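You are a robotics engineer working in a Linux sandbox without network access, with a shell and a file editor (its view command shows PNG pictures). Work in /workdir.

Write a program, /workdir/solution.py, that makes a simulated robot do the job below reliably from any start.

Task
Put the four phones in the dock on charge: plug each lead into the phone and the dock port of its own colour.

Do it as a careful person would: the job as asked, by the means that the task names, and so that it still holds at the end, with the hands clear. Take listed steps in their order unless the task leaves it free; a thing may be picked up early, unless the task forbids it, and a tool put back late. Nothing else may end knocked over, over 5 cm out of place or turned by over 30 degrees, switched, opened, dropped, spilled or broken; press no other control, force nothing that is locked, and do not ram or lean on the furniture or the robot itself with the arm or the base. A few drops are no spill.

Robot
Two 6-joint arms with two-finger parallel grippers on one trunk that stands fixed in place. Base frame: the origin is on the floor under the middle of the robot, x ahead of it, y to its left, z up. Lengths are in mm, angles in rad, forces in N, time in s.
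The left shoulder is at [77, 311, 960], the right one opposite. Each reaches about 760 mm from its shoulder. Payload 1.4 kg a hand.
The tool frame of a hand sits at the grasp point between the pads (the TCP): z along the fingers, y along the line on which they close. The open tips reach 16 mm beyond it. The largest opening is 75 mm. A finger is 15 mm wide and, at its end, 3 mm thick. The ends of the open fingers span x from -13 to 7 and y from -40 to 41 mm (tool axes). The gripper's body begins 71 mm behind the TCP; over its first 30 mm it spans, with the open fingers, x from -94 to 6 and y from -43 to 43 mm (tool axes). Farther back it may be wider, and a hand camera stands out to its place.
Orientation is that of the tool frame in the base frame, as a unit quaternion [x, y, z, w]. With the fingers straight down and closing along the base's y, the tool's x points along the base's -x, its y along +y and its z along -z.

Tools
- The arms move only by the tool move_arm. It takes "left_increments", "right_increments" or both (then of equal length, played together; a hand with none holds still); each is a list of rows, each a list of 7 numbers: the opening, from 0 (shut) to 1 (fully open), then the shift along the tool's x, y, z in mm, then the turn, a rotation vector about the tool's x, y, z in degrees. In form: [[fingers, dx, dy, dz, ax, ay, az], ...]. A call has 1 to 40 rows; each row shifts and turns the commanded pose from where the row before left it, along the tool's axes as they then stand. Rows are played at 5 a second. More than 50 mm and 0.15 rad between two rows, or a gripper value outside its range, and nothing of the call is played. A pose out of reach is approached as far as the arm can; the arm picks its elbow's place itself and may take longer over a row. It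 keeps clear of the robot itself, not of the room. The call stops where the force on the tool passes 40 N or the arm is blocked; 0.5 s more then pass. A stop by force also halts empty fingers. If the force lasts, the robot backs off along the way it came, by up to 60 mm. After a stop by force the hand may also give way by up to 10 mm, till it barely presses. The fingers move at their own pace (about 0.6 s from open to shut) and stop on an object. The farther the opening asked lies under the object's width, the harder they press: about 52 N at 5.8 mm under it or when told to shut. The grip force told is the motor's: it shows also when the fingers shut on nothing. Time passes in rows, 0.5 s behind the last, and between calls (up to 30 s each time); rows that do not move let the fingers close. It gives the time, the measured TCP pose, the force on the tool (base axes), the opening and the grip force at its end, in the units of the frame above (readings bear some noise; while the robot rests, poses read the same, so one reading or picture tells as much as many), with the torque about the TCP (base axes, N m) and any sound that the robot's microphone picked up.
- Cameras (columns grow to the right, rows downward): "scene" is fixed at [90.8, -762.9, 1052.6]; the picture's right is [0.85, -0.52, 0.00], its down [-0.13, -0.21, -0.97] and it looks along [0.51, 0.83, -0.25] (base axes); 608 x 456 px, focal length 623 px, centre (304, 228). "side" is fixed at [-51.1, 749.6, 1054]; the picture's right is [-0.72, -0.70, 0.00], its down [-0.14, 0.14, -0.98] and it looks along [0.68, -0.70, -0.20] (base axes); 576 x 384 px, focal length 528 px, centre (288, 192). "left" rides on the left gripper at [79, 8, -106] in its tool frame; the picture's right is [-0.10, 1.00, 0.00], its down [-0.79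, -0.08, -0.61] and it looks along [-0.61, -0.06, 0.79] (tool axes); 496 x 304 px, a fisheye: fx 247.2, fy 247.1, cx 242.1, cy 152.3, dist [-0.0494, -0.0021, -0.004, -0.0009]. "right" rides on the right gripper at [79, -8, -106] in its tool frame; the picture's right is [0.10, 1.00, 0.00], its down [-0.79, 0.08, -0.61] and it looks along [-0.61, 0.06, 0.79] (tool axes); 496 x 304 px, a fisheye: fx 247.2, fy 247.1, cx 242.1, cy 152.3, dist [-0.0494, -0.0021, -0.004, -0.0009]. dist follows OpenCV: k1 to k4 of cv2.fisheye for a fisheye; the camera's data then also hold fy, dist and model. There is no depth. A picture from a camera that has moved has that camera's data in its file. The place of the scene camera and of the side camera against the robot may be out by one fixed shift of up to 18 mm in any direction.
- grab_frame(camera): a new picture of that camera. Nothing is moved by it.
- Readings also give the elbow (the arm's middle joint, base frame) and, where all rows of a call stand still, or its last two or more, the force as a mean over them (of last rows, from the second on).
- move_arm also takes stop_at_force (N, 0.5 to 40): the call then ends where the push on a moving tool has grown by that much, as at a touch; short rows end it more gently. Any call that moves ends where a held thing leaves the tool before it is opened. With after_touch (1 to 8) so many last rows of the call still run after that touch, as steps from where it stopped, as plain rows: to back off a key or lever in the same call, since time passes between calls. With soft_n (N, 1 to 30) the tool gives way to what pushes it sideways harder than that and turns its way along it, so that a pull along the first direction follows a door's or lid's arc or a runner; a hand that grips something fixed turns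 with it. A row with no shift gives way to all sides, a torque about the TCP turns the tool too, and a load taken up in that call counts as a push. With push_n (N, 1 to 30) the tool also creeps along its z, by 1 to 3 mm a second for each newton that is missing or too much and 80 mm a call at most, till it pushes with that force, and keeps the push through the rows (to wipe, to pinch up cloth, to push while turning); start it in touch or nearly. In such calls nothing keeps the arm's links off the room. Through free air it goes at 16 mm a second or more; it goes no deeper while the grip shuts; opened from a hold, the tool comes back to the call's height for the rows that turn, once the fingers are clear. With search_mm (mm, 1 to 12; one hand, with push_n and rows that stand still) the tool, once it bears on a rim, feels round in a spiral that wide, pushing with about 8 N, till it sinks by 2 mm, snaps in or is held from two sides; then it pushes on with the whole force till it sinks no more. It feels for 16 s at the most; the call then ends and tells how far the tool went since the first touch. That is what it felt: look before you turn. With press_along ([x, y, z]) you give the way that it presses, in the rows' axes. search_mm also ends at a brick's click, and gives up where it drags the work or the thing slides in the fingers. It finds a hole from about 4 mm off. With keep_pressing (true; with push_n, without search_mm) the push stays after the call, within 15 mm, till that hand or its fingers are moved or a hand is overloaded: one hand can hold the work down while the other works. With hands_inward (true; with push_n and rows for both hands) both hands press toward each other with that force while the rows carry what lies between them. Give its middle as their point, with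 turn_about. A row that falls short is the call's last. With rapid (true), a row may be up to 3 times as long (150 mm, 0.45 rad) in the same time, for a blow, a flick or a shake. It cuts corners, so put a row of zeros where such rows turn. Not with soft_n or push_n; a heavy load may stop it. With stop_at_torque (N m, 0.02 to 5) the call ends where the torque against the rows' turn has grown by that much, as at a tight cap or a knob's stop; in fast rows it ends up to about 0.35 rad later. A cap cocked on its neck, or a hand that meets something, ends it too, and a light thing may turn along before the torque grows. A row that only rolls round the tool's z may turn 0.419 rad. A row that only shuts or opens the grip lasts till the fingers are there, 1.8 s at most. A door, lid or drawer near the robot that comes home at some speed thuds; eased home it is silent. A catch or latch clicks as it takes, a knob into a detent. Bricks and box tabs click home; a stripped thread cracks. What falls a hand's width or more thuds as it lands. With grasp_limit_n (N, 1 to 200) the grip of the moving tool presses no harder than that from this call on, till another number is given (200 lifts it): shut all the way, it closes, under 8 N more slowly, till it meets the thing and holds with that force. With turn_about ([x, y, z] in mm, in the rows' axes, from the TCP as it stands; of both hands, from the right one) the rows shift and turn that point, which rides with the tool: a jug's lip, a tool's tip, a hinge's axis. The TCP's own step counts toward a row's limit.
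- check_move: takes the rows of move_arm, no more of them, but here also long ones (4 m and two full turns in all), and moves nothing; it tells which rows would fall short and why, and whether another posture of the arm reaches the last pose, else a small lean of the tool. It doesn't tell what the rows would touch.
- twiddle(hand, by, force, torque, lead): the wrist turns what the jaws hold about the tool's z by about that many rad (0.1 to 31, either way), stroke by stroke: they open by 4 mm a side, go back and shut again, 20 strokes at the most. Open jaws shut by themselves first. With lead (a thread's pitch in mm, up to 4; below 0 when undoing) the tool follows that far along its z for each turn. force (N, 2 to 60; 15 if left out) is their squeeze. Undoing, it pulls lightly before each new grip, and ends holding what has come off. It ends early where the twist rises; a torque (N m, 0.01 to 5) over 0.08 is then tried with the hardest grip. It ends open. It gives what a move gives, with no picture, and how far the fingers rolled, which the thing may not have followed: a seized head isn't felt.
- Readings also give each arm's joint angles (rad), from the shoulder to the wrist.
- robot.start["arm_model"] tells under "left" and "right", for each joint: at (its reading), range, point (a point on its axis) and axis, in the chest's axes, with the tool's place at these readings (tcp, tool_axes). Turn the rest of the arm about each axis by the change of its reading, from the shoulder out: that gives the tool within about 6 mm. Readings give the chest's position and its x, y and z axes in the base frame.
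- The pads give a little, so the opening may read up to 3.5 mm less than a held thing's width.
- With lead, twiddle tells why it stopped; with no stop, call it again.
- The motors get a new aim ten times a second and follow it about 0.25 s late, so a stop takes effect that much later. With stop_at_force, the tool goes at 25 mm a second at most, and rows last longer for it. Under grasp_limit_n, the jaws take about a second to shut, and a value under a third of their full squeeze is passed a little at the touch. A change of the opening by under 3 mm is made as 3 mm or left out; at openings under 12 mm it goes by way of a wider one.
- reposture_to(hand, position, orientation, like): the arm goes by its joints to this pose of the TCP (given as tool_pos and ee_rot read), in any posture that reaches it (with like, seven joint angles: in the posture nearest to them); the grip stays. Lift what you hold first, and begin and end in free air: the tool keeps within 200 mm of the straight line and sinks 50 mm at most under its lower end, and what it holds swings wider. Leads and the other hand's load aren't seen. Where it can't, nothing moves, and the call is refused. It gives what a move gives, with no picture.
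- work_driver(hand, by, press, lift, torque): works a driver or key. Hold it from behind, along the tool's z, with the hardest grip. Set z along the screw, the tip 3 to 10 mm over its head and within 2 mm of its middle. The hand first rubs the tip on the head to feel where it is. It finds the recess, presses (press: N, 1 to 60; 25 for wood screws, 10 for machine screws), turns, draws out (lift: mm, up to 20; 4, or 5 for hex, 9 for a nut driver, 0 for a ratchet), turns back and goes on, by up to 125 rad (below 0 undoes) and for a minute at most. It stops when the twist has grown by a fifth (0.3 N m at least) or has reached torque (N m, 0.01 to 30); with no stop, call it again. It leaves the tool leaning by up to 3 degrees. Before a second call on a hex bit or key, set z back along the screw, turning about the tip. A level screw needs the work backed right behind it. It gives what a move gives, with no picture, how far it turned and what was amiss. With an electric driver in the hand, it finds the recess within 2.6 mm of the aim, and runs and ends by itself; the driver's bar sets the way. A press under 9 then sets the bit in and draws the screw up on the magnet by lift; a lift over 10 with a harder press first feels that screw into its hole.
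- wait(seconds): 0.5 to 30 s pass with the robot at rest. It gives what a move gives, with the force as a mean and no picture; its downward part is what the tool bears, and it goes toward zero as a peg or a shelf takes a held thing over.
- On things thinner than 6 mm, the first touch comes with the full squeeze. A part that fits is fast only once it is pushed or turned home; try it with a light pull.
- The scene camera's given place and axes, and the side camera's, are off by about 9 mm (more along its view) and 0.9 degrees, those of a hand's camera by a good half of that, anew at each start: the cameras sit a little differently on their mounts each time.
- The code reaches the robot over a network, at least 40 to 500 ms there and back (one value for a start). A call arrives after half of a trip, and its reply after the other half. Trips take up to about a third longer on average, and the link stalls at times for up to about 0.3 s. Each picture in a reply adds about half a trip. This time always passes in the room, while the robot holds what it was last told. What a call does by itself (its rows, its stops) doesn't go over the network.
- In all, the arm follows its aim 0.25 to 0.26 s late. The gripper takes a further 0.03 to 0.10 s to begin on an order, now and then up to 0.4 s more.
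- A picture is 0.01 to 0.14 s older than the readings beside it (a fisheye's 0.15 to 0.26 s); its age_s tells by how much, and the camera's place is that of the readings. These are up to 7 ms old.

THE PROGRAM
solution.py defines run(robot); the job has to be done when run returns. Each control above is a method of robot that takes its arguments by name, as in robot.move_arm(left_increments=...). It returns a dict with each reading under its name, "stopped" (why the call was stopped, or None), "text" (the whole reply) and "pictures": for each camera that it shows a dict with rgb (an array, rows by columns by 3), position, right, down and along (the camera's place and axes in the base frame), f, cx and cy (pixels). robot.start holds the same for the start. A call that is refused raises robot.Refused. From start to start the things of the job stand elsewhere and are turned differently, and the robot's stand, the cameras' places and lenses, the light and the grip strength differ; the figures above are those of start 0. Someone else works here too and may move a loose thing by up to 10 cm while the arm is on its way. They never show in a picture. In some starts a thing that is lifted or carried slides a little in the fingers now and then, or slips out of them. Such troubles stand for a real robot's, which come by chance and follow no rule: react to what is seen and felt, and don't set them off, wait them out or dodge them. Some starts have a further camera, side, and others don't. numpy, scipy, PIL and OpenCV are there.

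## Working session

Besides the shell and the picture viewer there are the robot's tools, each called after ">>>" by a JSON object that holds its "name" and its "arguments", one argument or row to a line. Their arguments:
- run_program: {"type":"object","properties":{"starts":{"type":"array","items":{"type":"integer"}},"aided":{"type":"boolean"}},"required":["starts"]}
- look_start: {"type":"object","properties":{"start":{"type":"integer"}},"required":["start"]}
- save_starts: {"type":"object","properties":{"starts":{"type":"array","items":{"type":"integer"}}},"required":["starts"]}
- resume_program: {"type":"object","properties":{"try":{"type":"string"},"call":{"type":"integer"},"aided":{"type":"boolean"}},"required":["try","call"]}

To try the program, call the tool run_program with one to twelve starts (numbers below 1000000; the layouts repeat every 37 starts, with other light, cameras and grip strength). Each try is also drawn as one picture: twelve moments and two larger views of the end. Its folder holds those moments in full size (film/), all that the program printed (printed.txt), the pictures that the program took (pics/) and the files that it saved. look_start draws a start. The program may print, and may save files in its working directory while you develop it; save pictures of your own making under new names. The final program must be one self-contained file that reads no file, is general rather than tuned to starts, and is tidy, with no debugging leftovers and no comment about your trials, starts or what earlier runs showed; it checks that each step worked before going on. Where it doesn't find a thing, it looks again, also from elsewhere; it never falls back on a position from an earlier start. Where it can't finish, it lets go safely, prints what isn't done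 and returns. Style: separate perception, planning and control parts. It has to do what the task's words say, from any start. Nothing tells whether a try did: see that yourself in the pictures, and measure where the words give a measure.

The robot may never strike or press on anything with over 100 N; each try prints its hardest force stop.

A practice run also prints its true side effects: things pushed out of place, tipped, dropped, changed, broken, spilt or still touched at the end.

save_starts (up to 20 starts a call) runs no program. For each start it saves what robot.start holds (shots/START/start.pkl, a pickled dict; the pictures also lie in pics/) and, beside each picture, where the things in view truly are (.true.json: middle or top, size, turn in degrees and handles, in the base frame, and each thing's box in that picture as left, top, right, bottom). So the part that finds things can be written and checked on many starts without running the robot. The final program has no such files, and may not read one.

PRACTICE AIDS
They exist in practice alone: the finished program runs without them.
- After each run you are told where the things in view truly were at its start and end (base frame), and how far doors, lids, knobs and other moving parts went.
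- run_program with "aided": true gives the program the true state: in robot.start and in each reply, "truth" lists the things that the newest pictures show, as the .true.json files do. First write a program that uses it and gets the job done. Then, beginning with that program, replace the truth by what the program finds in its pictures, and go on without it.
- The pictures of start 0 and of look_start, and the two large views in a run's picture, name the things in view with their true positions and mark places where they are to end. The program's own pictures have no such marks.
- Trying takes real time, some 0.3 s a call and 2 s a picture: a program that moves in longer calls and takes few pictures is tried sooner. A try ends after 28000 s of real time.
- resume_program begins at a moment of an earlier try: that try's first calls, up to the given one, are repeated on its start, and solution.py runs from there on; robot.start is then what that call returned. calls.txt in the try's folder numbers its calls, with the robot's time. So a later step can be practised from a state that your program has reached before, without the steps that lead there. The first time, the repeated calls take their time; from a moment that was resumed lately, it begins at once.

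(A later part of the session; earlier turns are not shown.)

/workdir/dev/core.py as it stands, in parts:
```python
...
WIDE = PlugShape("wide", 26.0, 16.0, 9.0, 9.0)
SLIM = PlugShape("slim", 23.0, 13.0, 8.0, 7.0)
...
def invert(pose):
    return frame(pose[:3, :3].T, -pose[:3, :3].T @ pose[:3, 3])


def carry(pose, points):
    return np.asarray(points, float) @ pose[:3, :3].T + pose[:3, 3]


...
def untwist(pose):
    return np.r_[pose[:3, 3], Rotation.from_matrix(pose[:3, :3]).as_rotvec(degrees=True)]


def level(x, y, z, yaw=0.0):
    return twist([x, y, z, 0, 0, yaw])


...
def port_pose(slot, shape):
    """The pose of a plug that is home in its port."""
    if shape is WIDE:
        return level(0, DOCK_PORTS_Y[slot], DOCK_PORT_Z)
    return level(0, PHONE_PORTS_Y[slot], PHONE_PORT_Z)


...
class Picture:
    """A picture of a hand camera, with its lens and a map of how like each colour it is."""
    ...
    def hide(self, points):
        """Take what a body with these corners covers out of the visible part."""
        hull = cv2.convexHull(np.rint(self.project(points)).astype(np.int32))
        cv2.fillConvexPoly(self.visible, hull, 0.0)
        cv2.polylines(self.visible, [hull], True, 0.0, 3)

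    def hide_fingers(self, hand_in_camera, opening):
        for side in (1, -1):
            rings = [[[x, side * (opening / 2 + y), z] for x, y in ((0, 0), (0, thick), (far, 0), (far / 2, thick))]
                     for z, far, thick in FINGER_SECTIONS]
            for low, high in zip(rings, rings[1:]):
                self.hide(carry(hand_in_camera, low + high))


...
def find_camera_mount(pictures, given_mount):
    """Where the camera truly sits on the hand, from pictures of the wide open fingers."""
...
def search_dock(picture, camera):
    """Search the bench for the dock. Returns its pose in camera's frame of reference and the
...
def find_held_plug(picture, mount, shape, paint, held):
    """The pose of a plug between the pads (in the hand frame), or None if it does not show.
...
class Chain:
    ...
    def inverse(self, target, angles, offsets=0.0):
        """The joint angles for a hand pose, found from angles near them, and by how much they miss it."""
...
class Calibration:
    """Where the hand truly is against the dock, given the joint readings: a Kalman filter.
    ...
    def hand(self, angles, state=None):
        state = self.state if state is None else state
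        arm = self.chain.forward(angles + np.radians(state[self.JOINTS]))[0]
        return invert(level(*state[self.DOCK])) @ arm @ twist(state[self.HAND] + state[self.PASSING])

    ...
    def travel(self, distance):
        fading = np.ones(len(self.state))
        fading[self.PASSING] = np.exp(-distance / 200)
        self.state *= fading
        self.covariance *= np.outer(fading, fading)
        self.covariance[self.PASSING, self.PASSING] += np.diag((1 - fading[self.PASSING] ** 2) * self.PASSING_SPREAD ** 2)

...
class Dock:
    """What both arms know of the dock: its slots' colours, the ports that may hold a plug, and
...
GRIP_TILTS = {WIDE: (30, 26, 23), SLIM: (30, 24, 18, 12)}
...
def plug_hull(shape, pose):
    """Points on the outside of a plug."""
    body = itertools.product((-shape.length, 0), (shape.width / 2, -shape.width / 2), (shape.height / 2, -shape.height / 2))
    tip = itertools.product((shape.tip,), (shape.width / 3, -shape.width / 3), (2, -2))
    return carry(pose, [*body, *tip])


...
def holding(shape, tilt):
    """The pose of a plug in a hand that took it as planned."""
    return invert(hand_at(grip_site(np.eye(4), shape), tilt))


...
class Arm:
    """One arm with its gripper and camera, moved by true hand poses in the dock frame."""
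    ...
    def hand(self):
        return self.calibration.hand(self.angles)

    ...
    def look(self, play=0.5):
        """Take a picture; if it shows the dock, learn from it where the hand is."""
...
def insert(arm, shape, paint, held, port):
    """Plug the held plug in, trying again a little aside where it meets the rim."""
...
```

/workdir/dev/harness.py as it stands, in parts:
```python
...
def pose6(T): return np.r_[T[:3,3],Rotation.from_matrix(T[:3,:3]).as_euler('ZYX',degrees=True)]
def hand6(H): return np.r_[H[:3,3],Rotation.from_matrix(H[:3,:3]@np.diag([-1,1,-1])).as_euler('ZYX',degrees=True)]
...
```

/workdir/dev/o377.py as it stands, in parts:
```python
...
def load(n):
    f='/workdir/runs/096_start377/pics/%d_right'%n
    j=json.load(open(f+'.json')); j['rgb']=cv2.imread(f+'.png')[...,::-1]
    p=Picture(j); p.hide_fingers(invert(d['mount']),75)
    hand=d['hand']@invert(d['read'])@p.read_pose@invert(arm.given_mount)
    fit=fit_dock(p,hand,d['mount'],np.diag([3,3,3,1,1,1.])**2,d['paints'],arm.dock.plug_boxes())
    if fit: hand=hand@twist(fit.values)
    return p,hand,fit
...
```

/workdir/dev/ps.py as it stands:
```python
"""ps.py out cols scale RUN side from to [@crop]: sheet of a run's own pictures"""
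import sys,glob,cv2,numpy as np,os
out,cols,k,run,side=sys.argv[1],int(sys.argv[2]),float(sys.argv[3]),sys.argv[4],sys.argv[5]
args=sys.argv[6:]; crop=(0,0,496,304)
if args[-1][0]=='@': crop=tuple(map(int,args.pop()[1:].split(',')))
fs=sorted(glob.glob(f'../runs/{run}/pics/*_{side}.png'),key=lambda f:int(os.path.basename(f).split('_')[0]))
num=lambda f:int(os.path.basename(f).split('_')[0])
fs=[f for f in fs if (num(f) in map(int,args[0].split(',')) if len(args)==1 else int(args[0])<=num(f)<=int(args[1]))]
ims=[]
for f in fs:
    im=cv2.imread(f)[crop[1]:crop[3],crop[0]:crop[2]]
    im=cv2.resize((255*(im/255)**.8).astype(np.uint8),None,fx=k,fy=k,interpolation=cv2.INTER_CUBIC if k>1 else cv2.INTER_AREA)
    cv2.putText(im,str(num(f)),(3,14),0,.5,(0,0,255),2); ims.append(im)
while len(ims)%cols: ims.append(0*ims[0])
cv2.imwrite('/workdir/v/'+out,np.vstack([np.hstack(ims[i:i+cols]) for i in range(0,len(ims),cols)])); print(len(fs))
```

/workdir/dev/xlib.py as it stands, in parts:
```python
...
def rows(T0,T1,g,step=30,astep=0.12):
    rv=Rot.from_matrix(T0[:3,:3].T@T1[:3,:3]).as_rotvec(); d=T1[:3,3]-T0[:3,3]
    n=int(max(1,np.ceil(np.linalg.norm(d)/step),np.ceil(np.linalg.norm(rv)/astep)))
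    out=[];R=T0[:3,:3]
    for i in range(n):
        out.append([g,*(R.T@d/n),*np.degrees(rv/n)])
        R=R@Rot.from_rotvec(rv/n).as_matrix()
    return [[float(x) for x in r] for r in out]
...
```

View /workdir/v/d373.png

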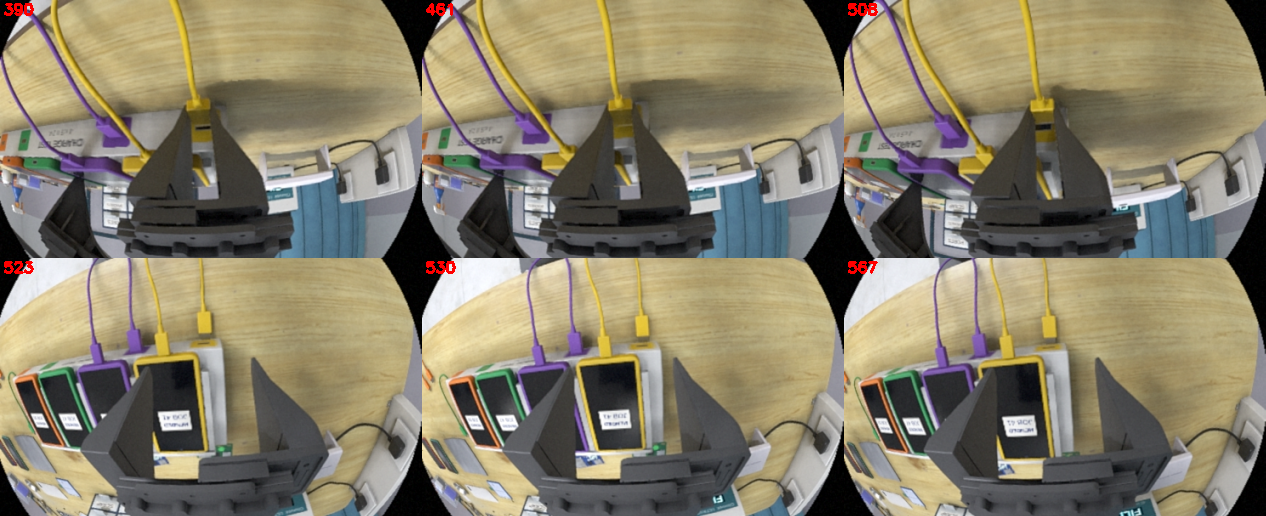

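View /workdir/v/d389.png

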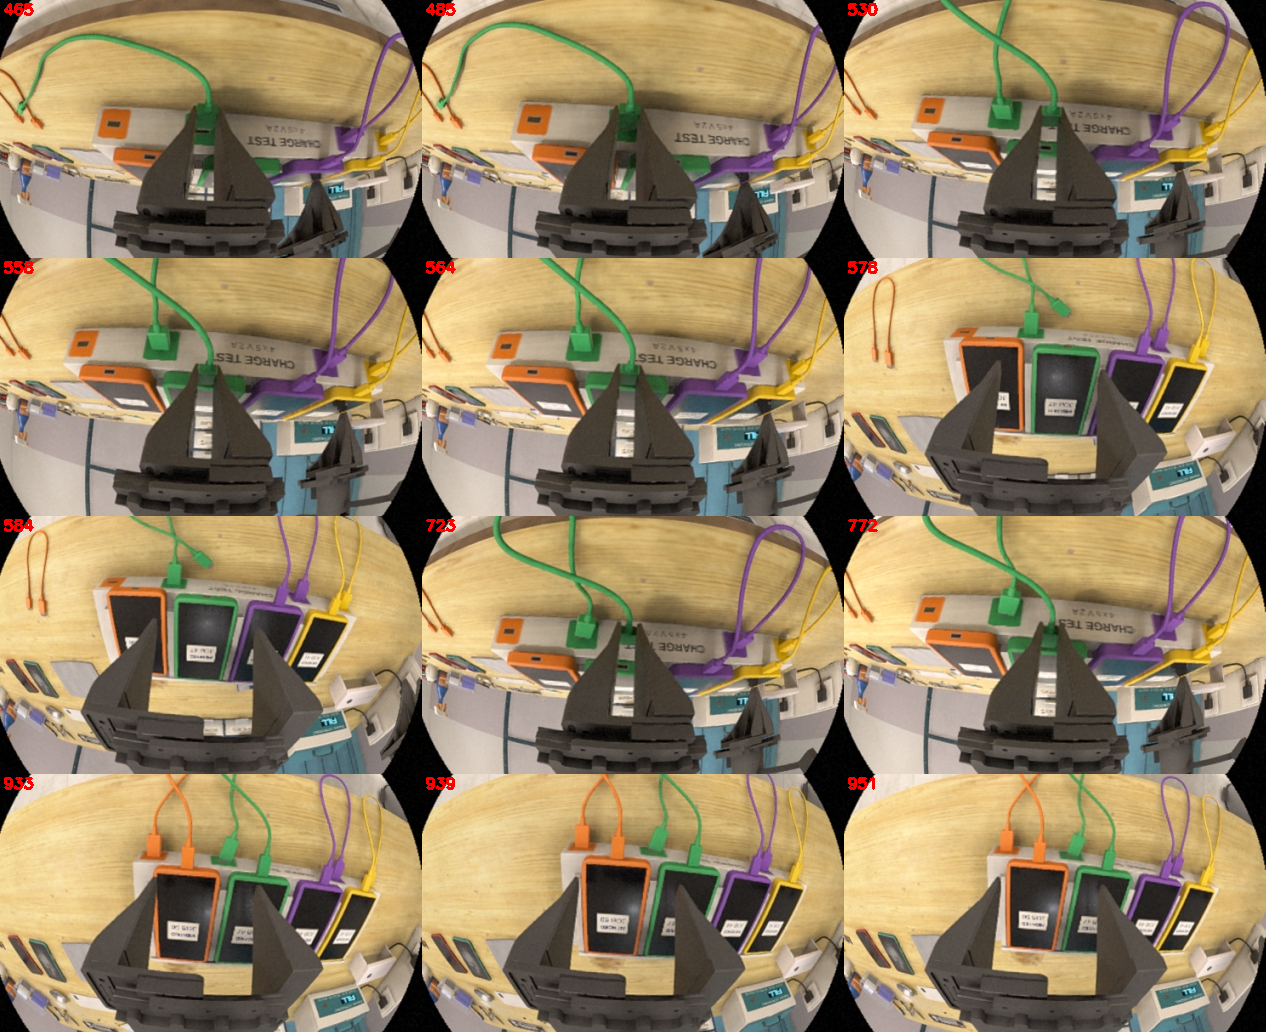

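```bash
cd /workdir/dev && python3 ps.py d393.png 4 0.65 100_start393 right 422,434,450,471,486,489,495,502,550,559,562,568,608,623,641,658,672,676,879,943,971,1076,1283,1340,1766,1957; cd ..; sed -n 609,667p solution.py; sed -n 783,811p solution.py; sed -n 1224,1245p solution.py
```

```text
26
def find_held_plug(picture, mount, shape, paint, held):
    """The pose of a plug between the pads (in the hand frame), or None if it does not show.

    It was taken as held, but may have lain askew, or slid or tipped since. That shows in three
    edges: the bottom of its rear, where its tint begins, and the two ends of its top.
    """
    eye = carry(invert(held), mount[:3, 3])
    pivot = frame(origin=(13 - shape.length, 0, 0))
    across = unit(np.cross(Y_AXIS, eye - pivot[:3, 3]))
    offsets = np.arange(-12, 12.01, 0.1)
    colour, top = np.dstack([picture.hue, np.log(picture.brightness + 5)]), shape.height / 2 - 0.5
    corners = np.array([[0.6 - shape.length, 0, -top], [0.6 - shape.length, 0, top], [-1, 0, top]])

    def change_at(corner, shares):
        line = corner + np.outer(shares, shape.width * Y_AXIS)
        pixels = picture.project(carry(invert(mount) @ held, line + offsets[:, None, None] * across))
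        return 10 * gaussian_filter1d(picture.sample(colour, pixels).mean(axis=1), 4, axis=0, order=1)

    def tipped(pitch):
        return pivot @ twist([0, 0, 0, 0, pitch, 0]) @ invert(pivot)

    flanks = np.array([-0.38, -0.32, -0.26, 0.26, 0.32, 0.38])
    changes = (np.maximum(change_at(corners[0], flanks)[:, :2] @ unit(HUES[paint]), 0),
               np.linalg.norm(change_at(corners[1], flanks), axis=1),
               np.linalg.norm(change_at(corners[2], np.linspace(-0.33, 0.33, 9)), axis=1))
    peaks = [change / (maximum_filter(change, 21) + faint) for change, faint in zip(changes, (0.15, 0.15, 0.07))]
    readings = []
    for pitch in np.arange(-30, 30.1, 0.5):
        places = carry(tipped(pitch), corners)
        shifts = (places - corners) @ across
        bottom, rear, front = (np.interp(offsets + shift, offsets, peak) for shift, peak in zip(shifts, peaks))
        # Where the top is seen edge-on, its two ends make only one edge.
        distinct = min(1, 0.5 + abs(np.cross(unit(places[1] - eye), places[2] - eye)[1]) / 4)
        likely = 0.3 * np.exp(-(pitch / 3) ** 2 - (offsets / 1.5) ** 2) - (pitch / 90) ** 2 - (offsets / 20) ** 2
        score = (bottom + distinct * rear + front + likely) * (front > 0.2) * (bottom > 0.2)
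        readings.append((score.max(), pitch, offsets[score.argmax()] + shifts[2]))
    score, pitch, front = max(readings)
    if score <= 0:
        return None
    pose = tipped(pitch * np.clip(abs(pitch) / 2 - 1, 0, 1))
    return held @ shifted(pose, (front - (carry(pose, corners[2]) - corners[2]) @ across) * across)


def find_seated_plug(picture, camera, shape, paint, port):
    """How far a plug stands out of its port, or None if it does not show there.

    Its front is left out of the fit, since the port around it has the same colour. Its cord may turn it a little.
    """
    fits = [fit_plug(picture, camera, shape, paint, port @ level(-out, 0, 0, yaw), [4, 0.4, 0.3, 0.4, 1, 0.7], with_front=False)
            for yaw in (0, 3, -3, 6, -6) for out in (0, shape.tip / 2, shape.tip)]
    fit, pose = max(fits, key=lambda entry: entry[0].inliers)
    if fit.share < 0.45 or fit.inliers < 9 or paint_shown(picture, camera, shape, paint, pose) < 0.5:
        return None
    return port[0, 3] - pose[0, 3]


# ======================================================================================
# Models of an arm and of the dock
# ======================================================================================
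class Dock:
    """What both arms know of the dock: its slots' colours, the ports that may hold a plug, and
    those whose plug has been pressed home."""

    def __init__(self):
        self.paints = None
        self.occupied, self.latched = set(), set()
        self.snaps, self.popped = 0, False

    def hear(self, reply):
        """A plug snaps when it goes home and pops when it is pulled out."""
        words = re.findall("[a-z]+", reply["text"])
        self.snaps += "snap" in words
        if "pop" in words:
            self.latched.clear()
            self.popped = True

    def plug_boxes(self, cord=10, but=None):
        """The room that the plugged plugs take, with so much of their cords."""
        boxes = []
        for slot, shape in self.occupied - {but}:
            port, half = port_pose(slot, shape)[:3, 3], np.array([0, shape.width, shape.height]) / 2
            boxes.append((port - half - (shape.length + cord) * X_AXIS, port + half))
        return boxes

    def boxes(self):
        return DOCK_BOXES + self.plug_boxes()


HOLD_FORCE = 23.0
# Force and pitch of the pushes on a plug, one after another; the last ones rock a plug that jams.
STRAIGHT_PUSHES = ((6, 0), (10, 0), (13, 0), (15, 0), (17, 0), (19, 0), (21, 0))
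ROCKING_PUSHES = ((20, 4), (20, -4), (22, 8), (22, -8), (23, 0))
# A tip that has not gone on into its port at this force stands on the rim.
ENTRY_FORCE = 17
# A hand that is seen this far beyond home has slid along the plug; one that is only felt so far beyond it drives the dock away.
SLIP_LIMIT, GIVE_LIMIT = 4.0, 12.0
AIM_OFFSETS = ((0, -0.3), (0, -1.5), (0, 1.2), (1.5, -0.3), (-1.5, -0.3))
# The hand makes up for so much pitch of a plug in its fingers.
PITCH_LIMIT = 14.0
# A hand that touches the bench lies about this much higher than the camera makes it.
TOUCH_HEIGHT = 1.0
# How much less than its width the opening reads on a plug.
PAD_GIVE = 1.2
# How far the fingertips give way for each newton across them, unseen by the motors.
HAND_GIVE = 0.3
# How far a hand that carries the dock by its wall goes before the dock follows.
PINCH_GIVE = 10.0
# An arm that falls short of its way by no more than this goes on.
SHORTFALL_LIMIT = 14.0
```

View /workdir/v/d393.png

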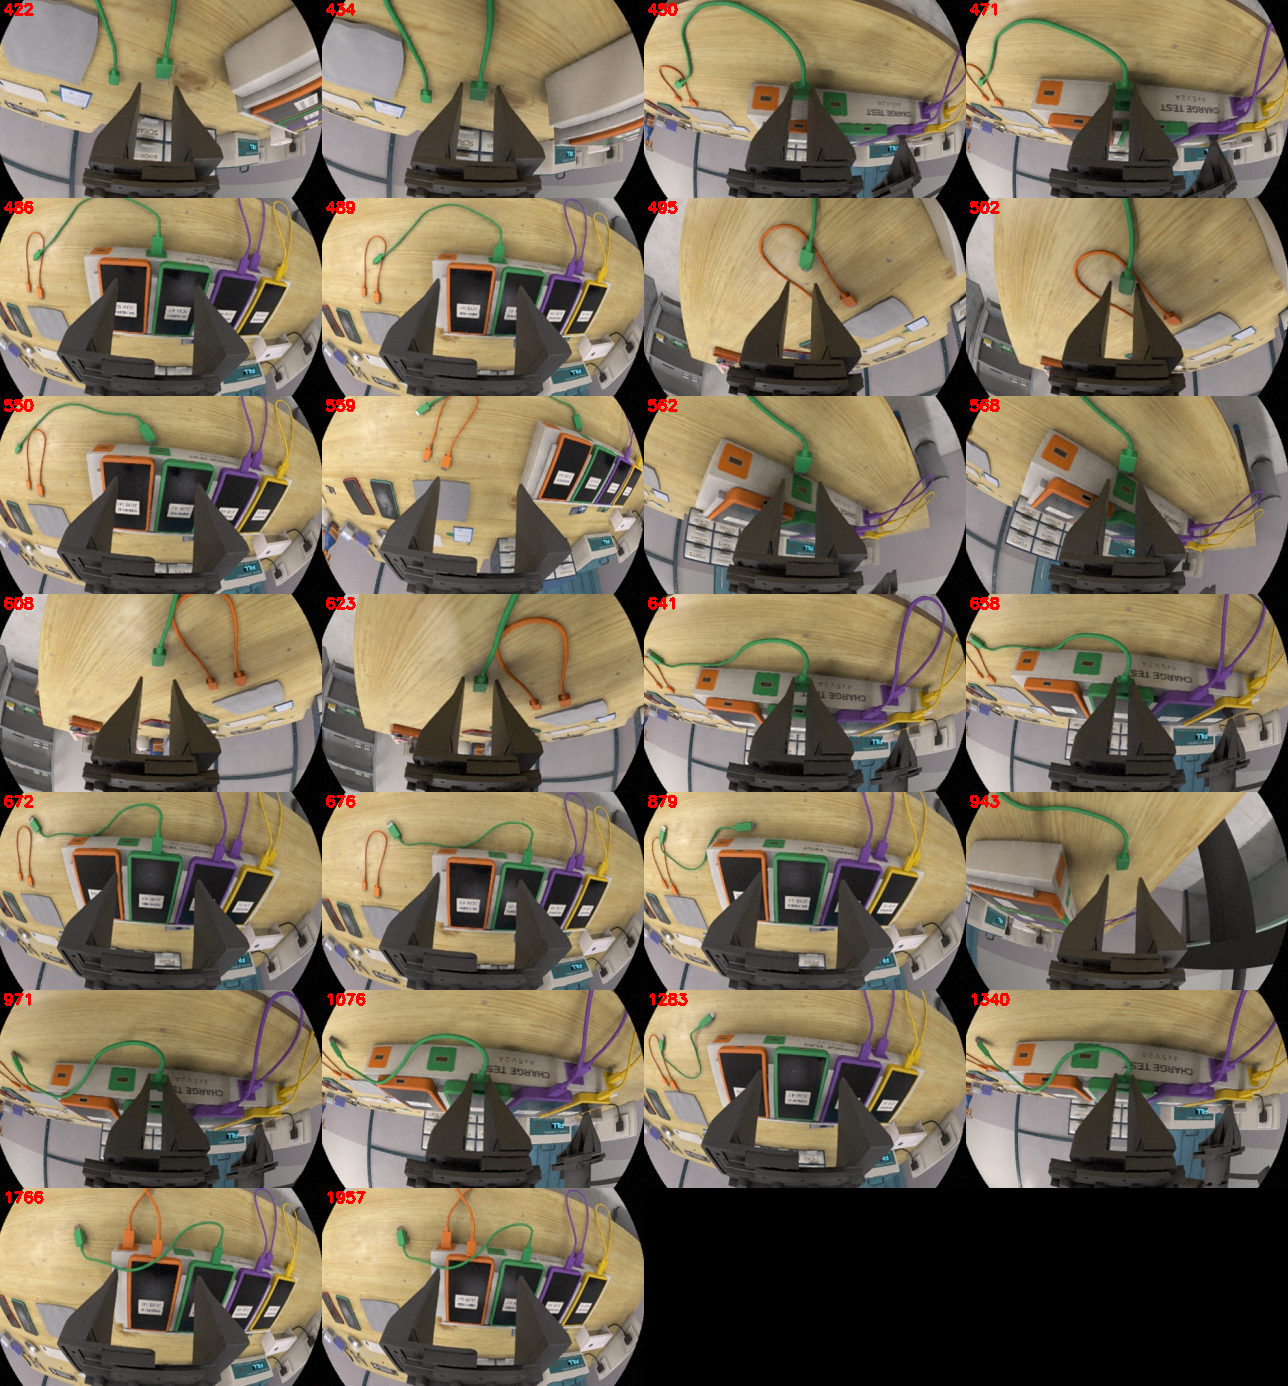

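```bash
cd /workdir && cat > dev/snapstat.py <<'E'
import glob,re,collections
C=collections.Counter(); rows=[]
for f in sorted(glob.glob('/workdir/runs/0[5-9]*/out.txt')):
    L=open(f).read().split('\n'); i0=None
    for i,l in enumerate(L):
        if 'lined up' in l: i0=i
        if ' pushed ' in l and 'dock' not in l and i0 is not None:
            seg=L[i0:i+1]; snap=any('snap' in s for s in seg); ent='True' in l
            d=[float(re.search(r'tip \[ *(-?[\d.]+)',s).group(1)) for s in seg if ' tip [' in s]
            nxt=[s.strip()[:40] for s in L[i+1:i+25] if 'seated' in s][:2]
            C[(snap,ent)]+=1
            if ent and not snap: rows.append((f.split('/')[3],d,nxt))
            i0=None
print(C)
for r in rows[-40:]: print(r[0],r[1],r[2])
E
python3 dev/snapstat.py | cut -c1-230
```

```text
Counter({(True, True): 886, (False, False): 59, (False, True): 12})
053_start65 [4.5, 4.4, 4.9, 6.4, 8.9, 28.4] ['664 seated wide yellow 2.6 (0.15, 0.75) ', '667 seated wide yellow 2.1 (0.55, 0.9) {']
066_start75 [3.0, 3.2, 3.8, 4.3, 3.9, 4.2, 3.8, 3.4, 2.5, 1.7, 4.9, 7.8] ['545 seated wide orange 14.8 (0.17, 0.55)', '548 seated wide orange None (0.0, 0.4) {']
070_start123 [2.0, 3.3, 3.5, 4.0, 7.6, 7.7, 7.6] ['159 seated slim purple -0.0 (1.0, 1.0) {', '162 seated slim purple -0.5 (1.0, 1.0) {']
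070_start125 [4.8, 6.5, 7.4, 9.9, 9.8, 9.9, 10.0] ['783 seated wide green 2.0 (0.79, 0.79) {', '786 seated wide green 2.1 (0.74, 0.74) {']
070_start126 [1.0, 1.7, 2.8, 3.9, 6.8, 6.8, 6.9] ['621 seated slim yellow -0.6 (1.0, 1.0) {', '624 seated slim yellow -0.0 (0.65, 0.65)']
073_start150 [2.7, 4.3, 4.7, 4.5, 4.5, 4.2, 4.4, 2.9, 4.7, 4.1, 11.4, 9.7] ['418 seated wide yellow None (0.5, 0.5) {', '421 seated wide yellow None (0.11, 0.2) ']
073_start152 [-1.0, 1.4, 1.5, 1.4, 1.6, 1.6, 1.3, 1.2, 1.6, 1.4, 1.7, 1.5] ['716 seated wide green None (0.17, 0.21) ', '719 seated wide green None (0.11, 0.16) ']
073_start152 [3.4, 6.1, 7.0, 7.3, 7.7, 9.2, 9.5] ['1176 seated wide orange 2.4 (0.7, 0.83) ', '1179 seated wide orange 2.6 (0.84, 0.89)']
073_start159 [0.0, 0.7, 1.2, 1.3, 1.5, 1.4, 1.2, 1.1, 0.8, 0.8] ['826 seated wide orange None (0.12, 0.17)', '829 seated wide orange None (0.11, 0.11)']
073_start168 [7.5, 9.0, 9.1, 9.2, 9.2, 9.2, 9.2] ['196 seated wide purple 6.9 (0.17, 0.46) ', '199 seated wide purple None (0.11, 0.26)']
073_start169 [4.6, 5.7, 7.1, 7.6, 7.7, 8.0, 8.5] ['846 seated wide orange 4.0 (0.83, 1.0) {', '849 seated wide orange 3.8 (0.74, 0.95) ']
079_start184 [0.2, 1.5, 1.9, 2.0, 2.9, 6.7, 6.9, 6.8, 7.0, 6.9, 7.1, 7.3] ['321 seated wide purple 0.4 (0.85, 0.88) ', '324 seated wide purple 0.2 (0.84, 0.84) ']
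```

>>> {"name": "save_starts", "arguments": {
  "starts": [373,389,393]
}}

```text
shots/373: start.pkl, pics/000_scene.true.json, pics/000_right.true.json, pics/000_left.true.json, pics/000_side.true.json
shots/389: start.pkl, pics/000_scene.true.json, pics/000_right.true.json, pics/000_left.true.json, pics/000_side.true.json
shots/393: start.pkl, pics/000_scene.true.json, pics/000_right.true.json, pics/000_left.true.json, pics/000_side.true.json
```

```bash
cd /workdir && cat > dev/replay.py <<'E'
"""replay.py RUN side slot shape from to: the held plug's tip along its port, from a run's pictures"""
import sys,json,glob,os; sys.path.insert(0,'/workdir/dev')
from harness import *
run,side,slot,shape,lo,hi=sys.argv[1:7]; slot=int(slot); shape={'w':WIDE,'s':SLIM}[shape]; lo,hi=int(lo),int(hi)
class R: start=pickle.load(open('/workdir/shots/%s/start.pkl'%run.split('start')[1],'rb'))
dock=Dock(); arm=Arm(R,side,dock)
fs=sorted(glob.glob(f'/workdir/runs/{run}/pics/*_{side}.png'),key=lambda f:int(os.path.basename(f).split('_')[0]))[1:]
num=lambda f:int(os.path.basename(f).split('_')[0])
def take(f,width):
    j=json.load(open(f[:-4]+'.json')); j['rgb']=cv2.imread(f)[...,::-1]; p=Picture(j)
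    before=arm.read; arm.read=p.read_pose@invert(arm.given_mount); arm.angles=arm.chain.inverse(arm.read,arm.angles)[0]
    w=untwist(invert(before)@arm.read); arm.calibration.travel(np.linalg.norm(w[:3])+3*np.linalg.norm(w[3:]))
    p.hide_fingers(invert(arm.mount),width)
    if arm.load: p.hide(carry(invert(arm.mount),plug_hull(*arm.load)))
    arm.photograph=lambda:p
    return p
p=take(fs[0],75); found=search_dock(p,arm.read@arm.mount); arm.calibration=Calibration(arm.chain,found[0]); dock.paints=found[1]
arm.mount=find_camera_mount([take(fs[1],75)],arm.given_mount)
for f in fs[2:6]: take(f,75); arm.look()
port=port_pose(slot,shape); held=None
for f in fs:
    if lo<=num(f)<=hi:
        take(f,shape.width-1.2); p=arm.look(1.5)
        if held is None:
            tilt=min(GRIP_TILTS[shape],key=lambda t:abs(t+hand6(arm.hand)[4])); nominal=held=holding(shape,tilt); arm.load=shape,held
        now=find_held_plug(p,arm.mount,shape,dock.paints[slot],nominal)
        tip=pose6(invert(port)@arm.hand@nominal@level(shape.tip,0,0))
        plain=abs(tip[1])>20 or tip[2]<-10
        print(num(f),'tip',tip,arm.sighting and round(arm.sighting.share,2),'PLAIN' if plain else '', None if now is None else untwist(invert(nominal)@now)[[0,2,4]])
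E
(python3 dev/replay.py 100_start373 left 0 w 376 510 > v/r373.txt &  python3 dev/replay.py 100_start389 right 2 s 526 565 > v/r389.txt & python3 dev/replay.py 100_start393 right 2 s 968 1080 > v/r393.txt; wait); cat v/r373.txt; echo; cat v/r389.txt; echo; tail -22 v/r393.txt
```

```text
381 tip [-12.1  42.4  -0.8  -0.2   0.9   0.4] 0.75 PLAIN [-0.8 -1.6  0. ]
384 tip [-1.7 -1.3  1.4 -0.9  0.1 -0.3] 0.77  [-0.7 -1.4  0. ]
388 tip [-0.3 -1.1 -0.7 -0.5  0.6 -0.1] 0.77  [ -0.3   4.9 -18.5]
390 tip [ 0.9 -1.6 -0.3 -0.5  0.4 -0.4] 0.73  [-0.7 -1.4  0. ]
392 tip [ 0.6 -0.6  0.7  0.1  0.3 -0.3] 0.72  [-0.7 -1.4  0. ]
403 tip [ 4.9  0.2 -1.3 -0.2  0.4 -0.7] 0.67  [-0.7 -1.5  0. ]
405 tip [ 4.2  0.4 -1.   0.1  0.6 -0.8] 0.73  [-0.7 -1.4  0. ]
407 tip [ 3.6  0.7 -0.6  0.5  0.5 -0.7] 0.72  [-0.7 -1.5  0. ]
409 tip [ 2.6  1.   0.5  0.5  0.2 -0.7] 0.72  [-0.7 -1.4  0. ]
411 tip [ 2.5  1.1  0.6  0.6  0.1 -0.7] 0.72  [-0.7 -1.5  0. ]
414 tip [-15.1  42.8  -0.3   0.6  -0.    0.5] 0.71 PLAIN [-0.7 -1.4  0. ]
417 tip [-1.5  0.6 -1.5 -0.  -0.2  0.1] 0.73  [ -0.2   6.  -21. ]
421 tip [-0.6 -0.4 -0.2 -0.2 -0.2 -0.3] 0.75  [-0.8 -1.6  0. ]
431 tip [ 4.   0.7 -0.4  0.3  0.3 -0.2] 0.74  [-0.7 -1.4  0. ]
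433 tip [ 4.2  0.7 -0.5  0.   0.3 -0.2] 0.71  [-0.7 -1.4  0. ]
435 tip [ 3.8  0.7 -0.6  0.4  0.3 -0.3] 0.7  [-0.7 -1.4  0. ]
437 tip [ 3.5  0.8 -1.   0.5  0.4 -0.3] 0.68  [-0.7 -1.5  0. ]
439 tip [ 3.5  0.9 -1.4  0.4  0.3 -0.3] 0.72  [-0.7 -1.4  0. ]
442 tip [-14.   42.2  -0.8   0.4   0.4   0.6] 0.73 PLAIN [-0.7 -1.5  0. ]
445 tip [-2.1  1.1  3.8 -0.2  0.1 -0.2] 0.74  [-0.8 -1.6  0. ]
448 tip [-0.9 -0.7  1.6 -0.  -0.  -0.2] 0.71  [-0.7 -1.4  0. ]
457 tip [ 4.8 -0.9  2.4 -0.5  0.9 -0.2] 0.73  [-0.8 -1.6  0. ]
459 tip [ 4.4 -0.7  2.4 -0.4  0.5 -0.1] 0.72  [-0.1  1.1 -5.5]
461 tip [ 3.9 -0.4  2.4 -0.3  0.4 -0.1] 0.71  [-0.8 -1.6  0. ]
463 tip [ 3.4 -0.1  2.6 -0.3  0.6 -0.2] 0.72  [-0.8 -1.6  0. ]
465 tip [ 3.3 -0.1  2.5 -0.4  0.8 -0.2] 0.72  [-0.1  1.1 -5.5]
468 tip [-15.5  40.5   1.2   0.7  -0.1   0.8] 0.75 PLAIN [-1.2 -3.6  6.5]
471 tip [-2.8  2.  -0.2 -0.2 -0.3 -0. ] 0.77  [-0.2 -0.4  0. ]
475 tip [-1.6  0.1  0.5  0.  -0.1 -0.2] 0.75  [-0.6 -1.2  0. ]
479 tip [-0.4  1.4  1.2  0.   0.1 -0.5] 0.74  [ -0.3   2.8 -12.5]
489 tip [ 4.8  2.  -0.1 -0.4 -0.1 -0.2] 0.71  [-0.7 -1.4  0. ]
491 tip [ 4.8  2.2  0.2 -0.3  0.2 -0.5] 0.7  [-0.7 -1.4  0. ]
493 tip [ 4.9  2.1 -0.3 -0.3  0.3 -0.4] 0.69  [-0.7 -1.4  0. ]
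495 tip [ 5.4  1.9 -1.4 -0.6  0.2 -0.1] 0.72  [-0.7 -1.4  0. ]
497 tip [ 5.5  1.8 -1.5 -0.7  0.4  0. ] 0.71  [-0.7 -1.3  0. ]
499 tip [ 5.5  1.7 -2.8 -0.7  0.4  0.3] 0.74  [-0.5 -1.1  0. ]
501 tip [ 5.   1.9 -2.7 -0.7  0.5  0.4] 0.69  [-0.5 -1.1  0. ]
503 tip [ 4.5  2.2 -2.  -0.6  4.   0.2] 0.71  [-0.8 -1.2 -1.5]
505 tip [ 4.2  2.1 -1.9 -0.5 -3.2  0.2] 0.75  [-0.6 -1.2  0. ]
508 tip [ 4.3  2.3 -2.8 -0.6  8.3 -0.2] 0.74  [-0.6 -1.1  0. ]

530 tip [-16.5  -0.6 -14.4   0.   -0.1   0.1] 0.61 PLAIN [0.3 0.4 1.5]
533 tip [-6.6  0.5  0.2 -0.  -1.1  0.5] 0.65  [0.6 1.2 0. ]
535 tip [-4.1  0.1 -0.6 -0.1 -0.9 -0.2] 0.63  [0.5 1.1 0. ]
542 tip [ 3.5 -0.4  2.6 -0.4 -2.  -0.1] 0.65  [0.4 0.8 0. ]
544 tip [ 3.5 -0.6  1.8  0.  -0.7 -0.3] 0.67  [0.4 0.9 0. ]
546 tip [ 3.6 -0.7  1.8 -0.  -0.4 -0.3] 0.68  [0.4 0.8 0. ]
548 tip [ 3.6 -0.7  1.8 -0.2 -0.6 -0.2] 0.67  [0.4 0.9 0. ]
550 tip [ 3.6 -0.8  1.8 -0.1 -0.4 -0.2] 0.65  [0.4 0.8 0. ]
552 tip [ 3.6 -0.9  1.8 -0.1 -0.5 -0.1] 0.66  [0.4 0.9 0. ]
554 tip [ 3.6 -0.9  1.7 -0.2 -0.3 -0.2] 0.67  [0.4 0.8 0. ]
556 tip [ 3.6 -1.1  1.5 -0.1  3.3  0. ] 0.67  [0.4 0.9 0. ]
558 tip [ 3.7 -1.1  1.9 -0.2 -4.2 -0.1] 0.65  [0.5 1.  0. ]
560 tip [ 3.4 -1.4  1.1 -0.3  7.6  0.5] 0.65  [0.4 0.8 0.6]
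562 tip [ 3.7 -1.4  2.5 -1.1 -8.7 -0. ] 0.62  [0.4 0.9 0. ]
564 tip [ 3.6 -1.7  1.5 -0.8 -0.9  0.4] 0.66  [0.4 0.9 0. ]

1015 tip [ 4.9 -1.  -2.4  0.2 -3.4 -0.1] 0.7  [0.5 1.1 0. ]
1017 tip [ 4.9 -1.1 -2.3  0.1 -3.5  0. ] 0.69  [0.5 1.1 0. ]
1019 tip [ 4.9 -1.2 -2.1 -0.3 -3.4  0.3] 0.69  [0.6 1.2 0. ]
1021 tip [ 5.  -1.3 -2.3 -0.4 -3.5  0.3] 0.69  [0.5 1.  0.6]
1024 tip [-11.2   0.2 -16.8   0.5  -0.6   0.3] 0.66 PLAIN [0.4 0.3 4. ]
1027 tip [-5.1  0.6 -0.   0.2 -4.7 -0.2] 0.73  [0.5 1.1 0. ]
1031 tip [-2.2 -0.3 -0.6  0.4 -4.3 -0. ] 0.68  [0.5 1.1 0. ]
1035 tip [-1.1  0.   2.   0.  -4.5  0.1] 0.74  [0.6 1.3 0. ]
1037 tip [-1.1 -0.   1.6  0.  -4.6  0.1] 0.71  [0.6 1.3 0. ]
1041 tip [ 4.9  0.5  2.3 -0.4 -5.3 -0.2] 0.7  [0.6 1.3 0. ]
1043 tip [ 5.   0.4  2.1 -0.2 -3.9 -0.6] 0.71  [0.6 1.3 0. ]
1045 tip [ 5.   0.3  2.   0.1 -3.8 -0.5] 0.71  [0.6 1.2 0. ]
1047 tip [ 5.   0.3  2.  -0.2 -3.7 -0.2] 0.72  [0.6 1.2 0. ]
1049 tip [ 5.   0.2  2.  -0.1 -3.7 -0.1] 0.71  [0.6 1.2 0. ]
1053 tip [-11.1  -0.2 -14.9   0.5  -0.5   0. ] 0.67 PLAIN [0.5 0.5 2.6]
1056 tip [-4.8  2.3 -0.3  0.1 -4.1  0. ] 0.71  [0.5 1.1 0. ]
1060 tip [-0.8  1.6 -0.5  0.  -4.  -0.2] 0.71  [0.5 0.6 2.6]
1068 tip [ 5.4  0.9 -0.5 -0.1 -4.9  0. ] 0.69  [1.  2.2 0. ]
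1070 tip [ 6.4  0.7 -1.5  0.1 -4.4 -0.2] 0.7  [0.8 1.7 0. ]
1072 tip [ 7.6  0.5 -1.5 -0.1 -4.1  0. ] 0.7  [0.7 1.4 0. ]
1074 tip [ 8.1  0.3 -1.6 -0.  -4.   0.2] 0.7  [0.7 1.6 0. ]
1076 tip [ 8.5  0.3 -1.5 -0.  -4.   0.1] 0.69  [0.7 1.6 0. ]
```

```bash
cd /workdir; ls; ls src dev; wc -l src/*.py solution.py
```

```text
__pycache__
bak
dev
pics
runs
shots
solution.py
src
start0
v
dev:
__pycache__
build.sh
core.py
core_old.py
crop.py
dbg.py
docks.pkl
e1.py
e2.py
e3.py
e4.py
e5.py
ed.py
ed_tmp.py
edge.py
ends
ev.pkl
ev.py
evshow.py
exp1.py
exp_push.py
fit.py
full.sh
h1.py
harness.py
hcmp.py
hev.py
hn.py
hopt.py
hset.pkl
hset.py
hset_pics.pkl
hsh.py
hues.pkl
hues.py
kin.py
ks.py
lay.py
lay.sh
lay2.py
lay3.py
lay4.py
log.sh
lr.py
map.py
mkset.py
mont.py
o377.py
off.py
old_core.py
old_perception1.py
p1.py
p2.py
ph.py
pin.py
probe2.py
ps.py
pushstat.py
q1.py
q2.py
q_grip.py
r1.py
r2.py
r3.py
r4.py
r5.py
r6.py
r7.py
r8.py
r9.py
rail.py
rail2.py
rail3.py
raw.py
replay.py
res.sh
res_raw.sh
runs_near.py
s.sh
seat.py
set.pkl
sheet.py
shots.py
show.sh
snapstat.py
stub_fault.py
stub_lay.py
stub_main.py
stub_ready.py
sum.sh
summ.py
t1.py
t10.py
t11.py
t12.py
t13.py
t14.py
t15.py
t16.py
t17.py
t18.py
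t19.py
t2.py
t3.py
t4.py
t5.py
t6.py
t7.py
t8.py
t9.py
top.py
tr.py
truths.pkl
u1.py
u10.py
u11.py
u2.pkl
u2.py
u3.py
u4.py
u5.py
u6.py
u7.py
u8.py
u9.py
vis.py
w1.py
w2.py
w3.py
w4.py
w6.py
w7.py
w8.py
w9.py
why.py
x1.py
x15.py
x16.py
x17.py
x18.py
x19.py
x2.py
x3.py
x4.py
xlib.py
y1.py
y2.pkl
y2.py
y3.py
y4.py
y5.py
z1.py
z2.py
z3.py
z4.py
z5.py
z6.py
z7.py

src:
a_head.py
b_perception.py
c_model.py
d_planning.py
e_control.py
f_job.py
   155 src/a_head.py
   509 src/b_perception.py
   147 src/c_model.py
   408 src/d_planning.py
   556 src/e_control.py
   350 src/f_job.py
  2125 solution.py
  4250 total
```

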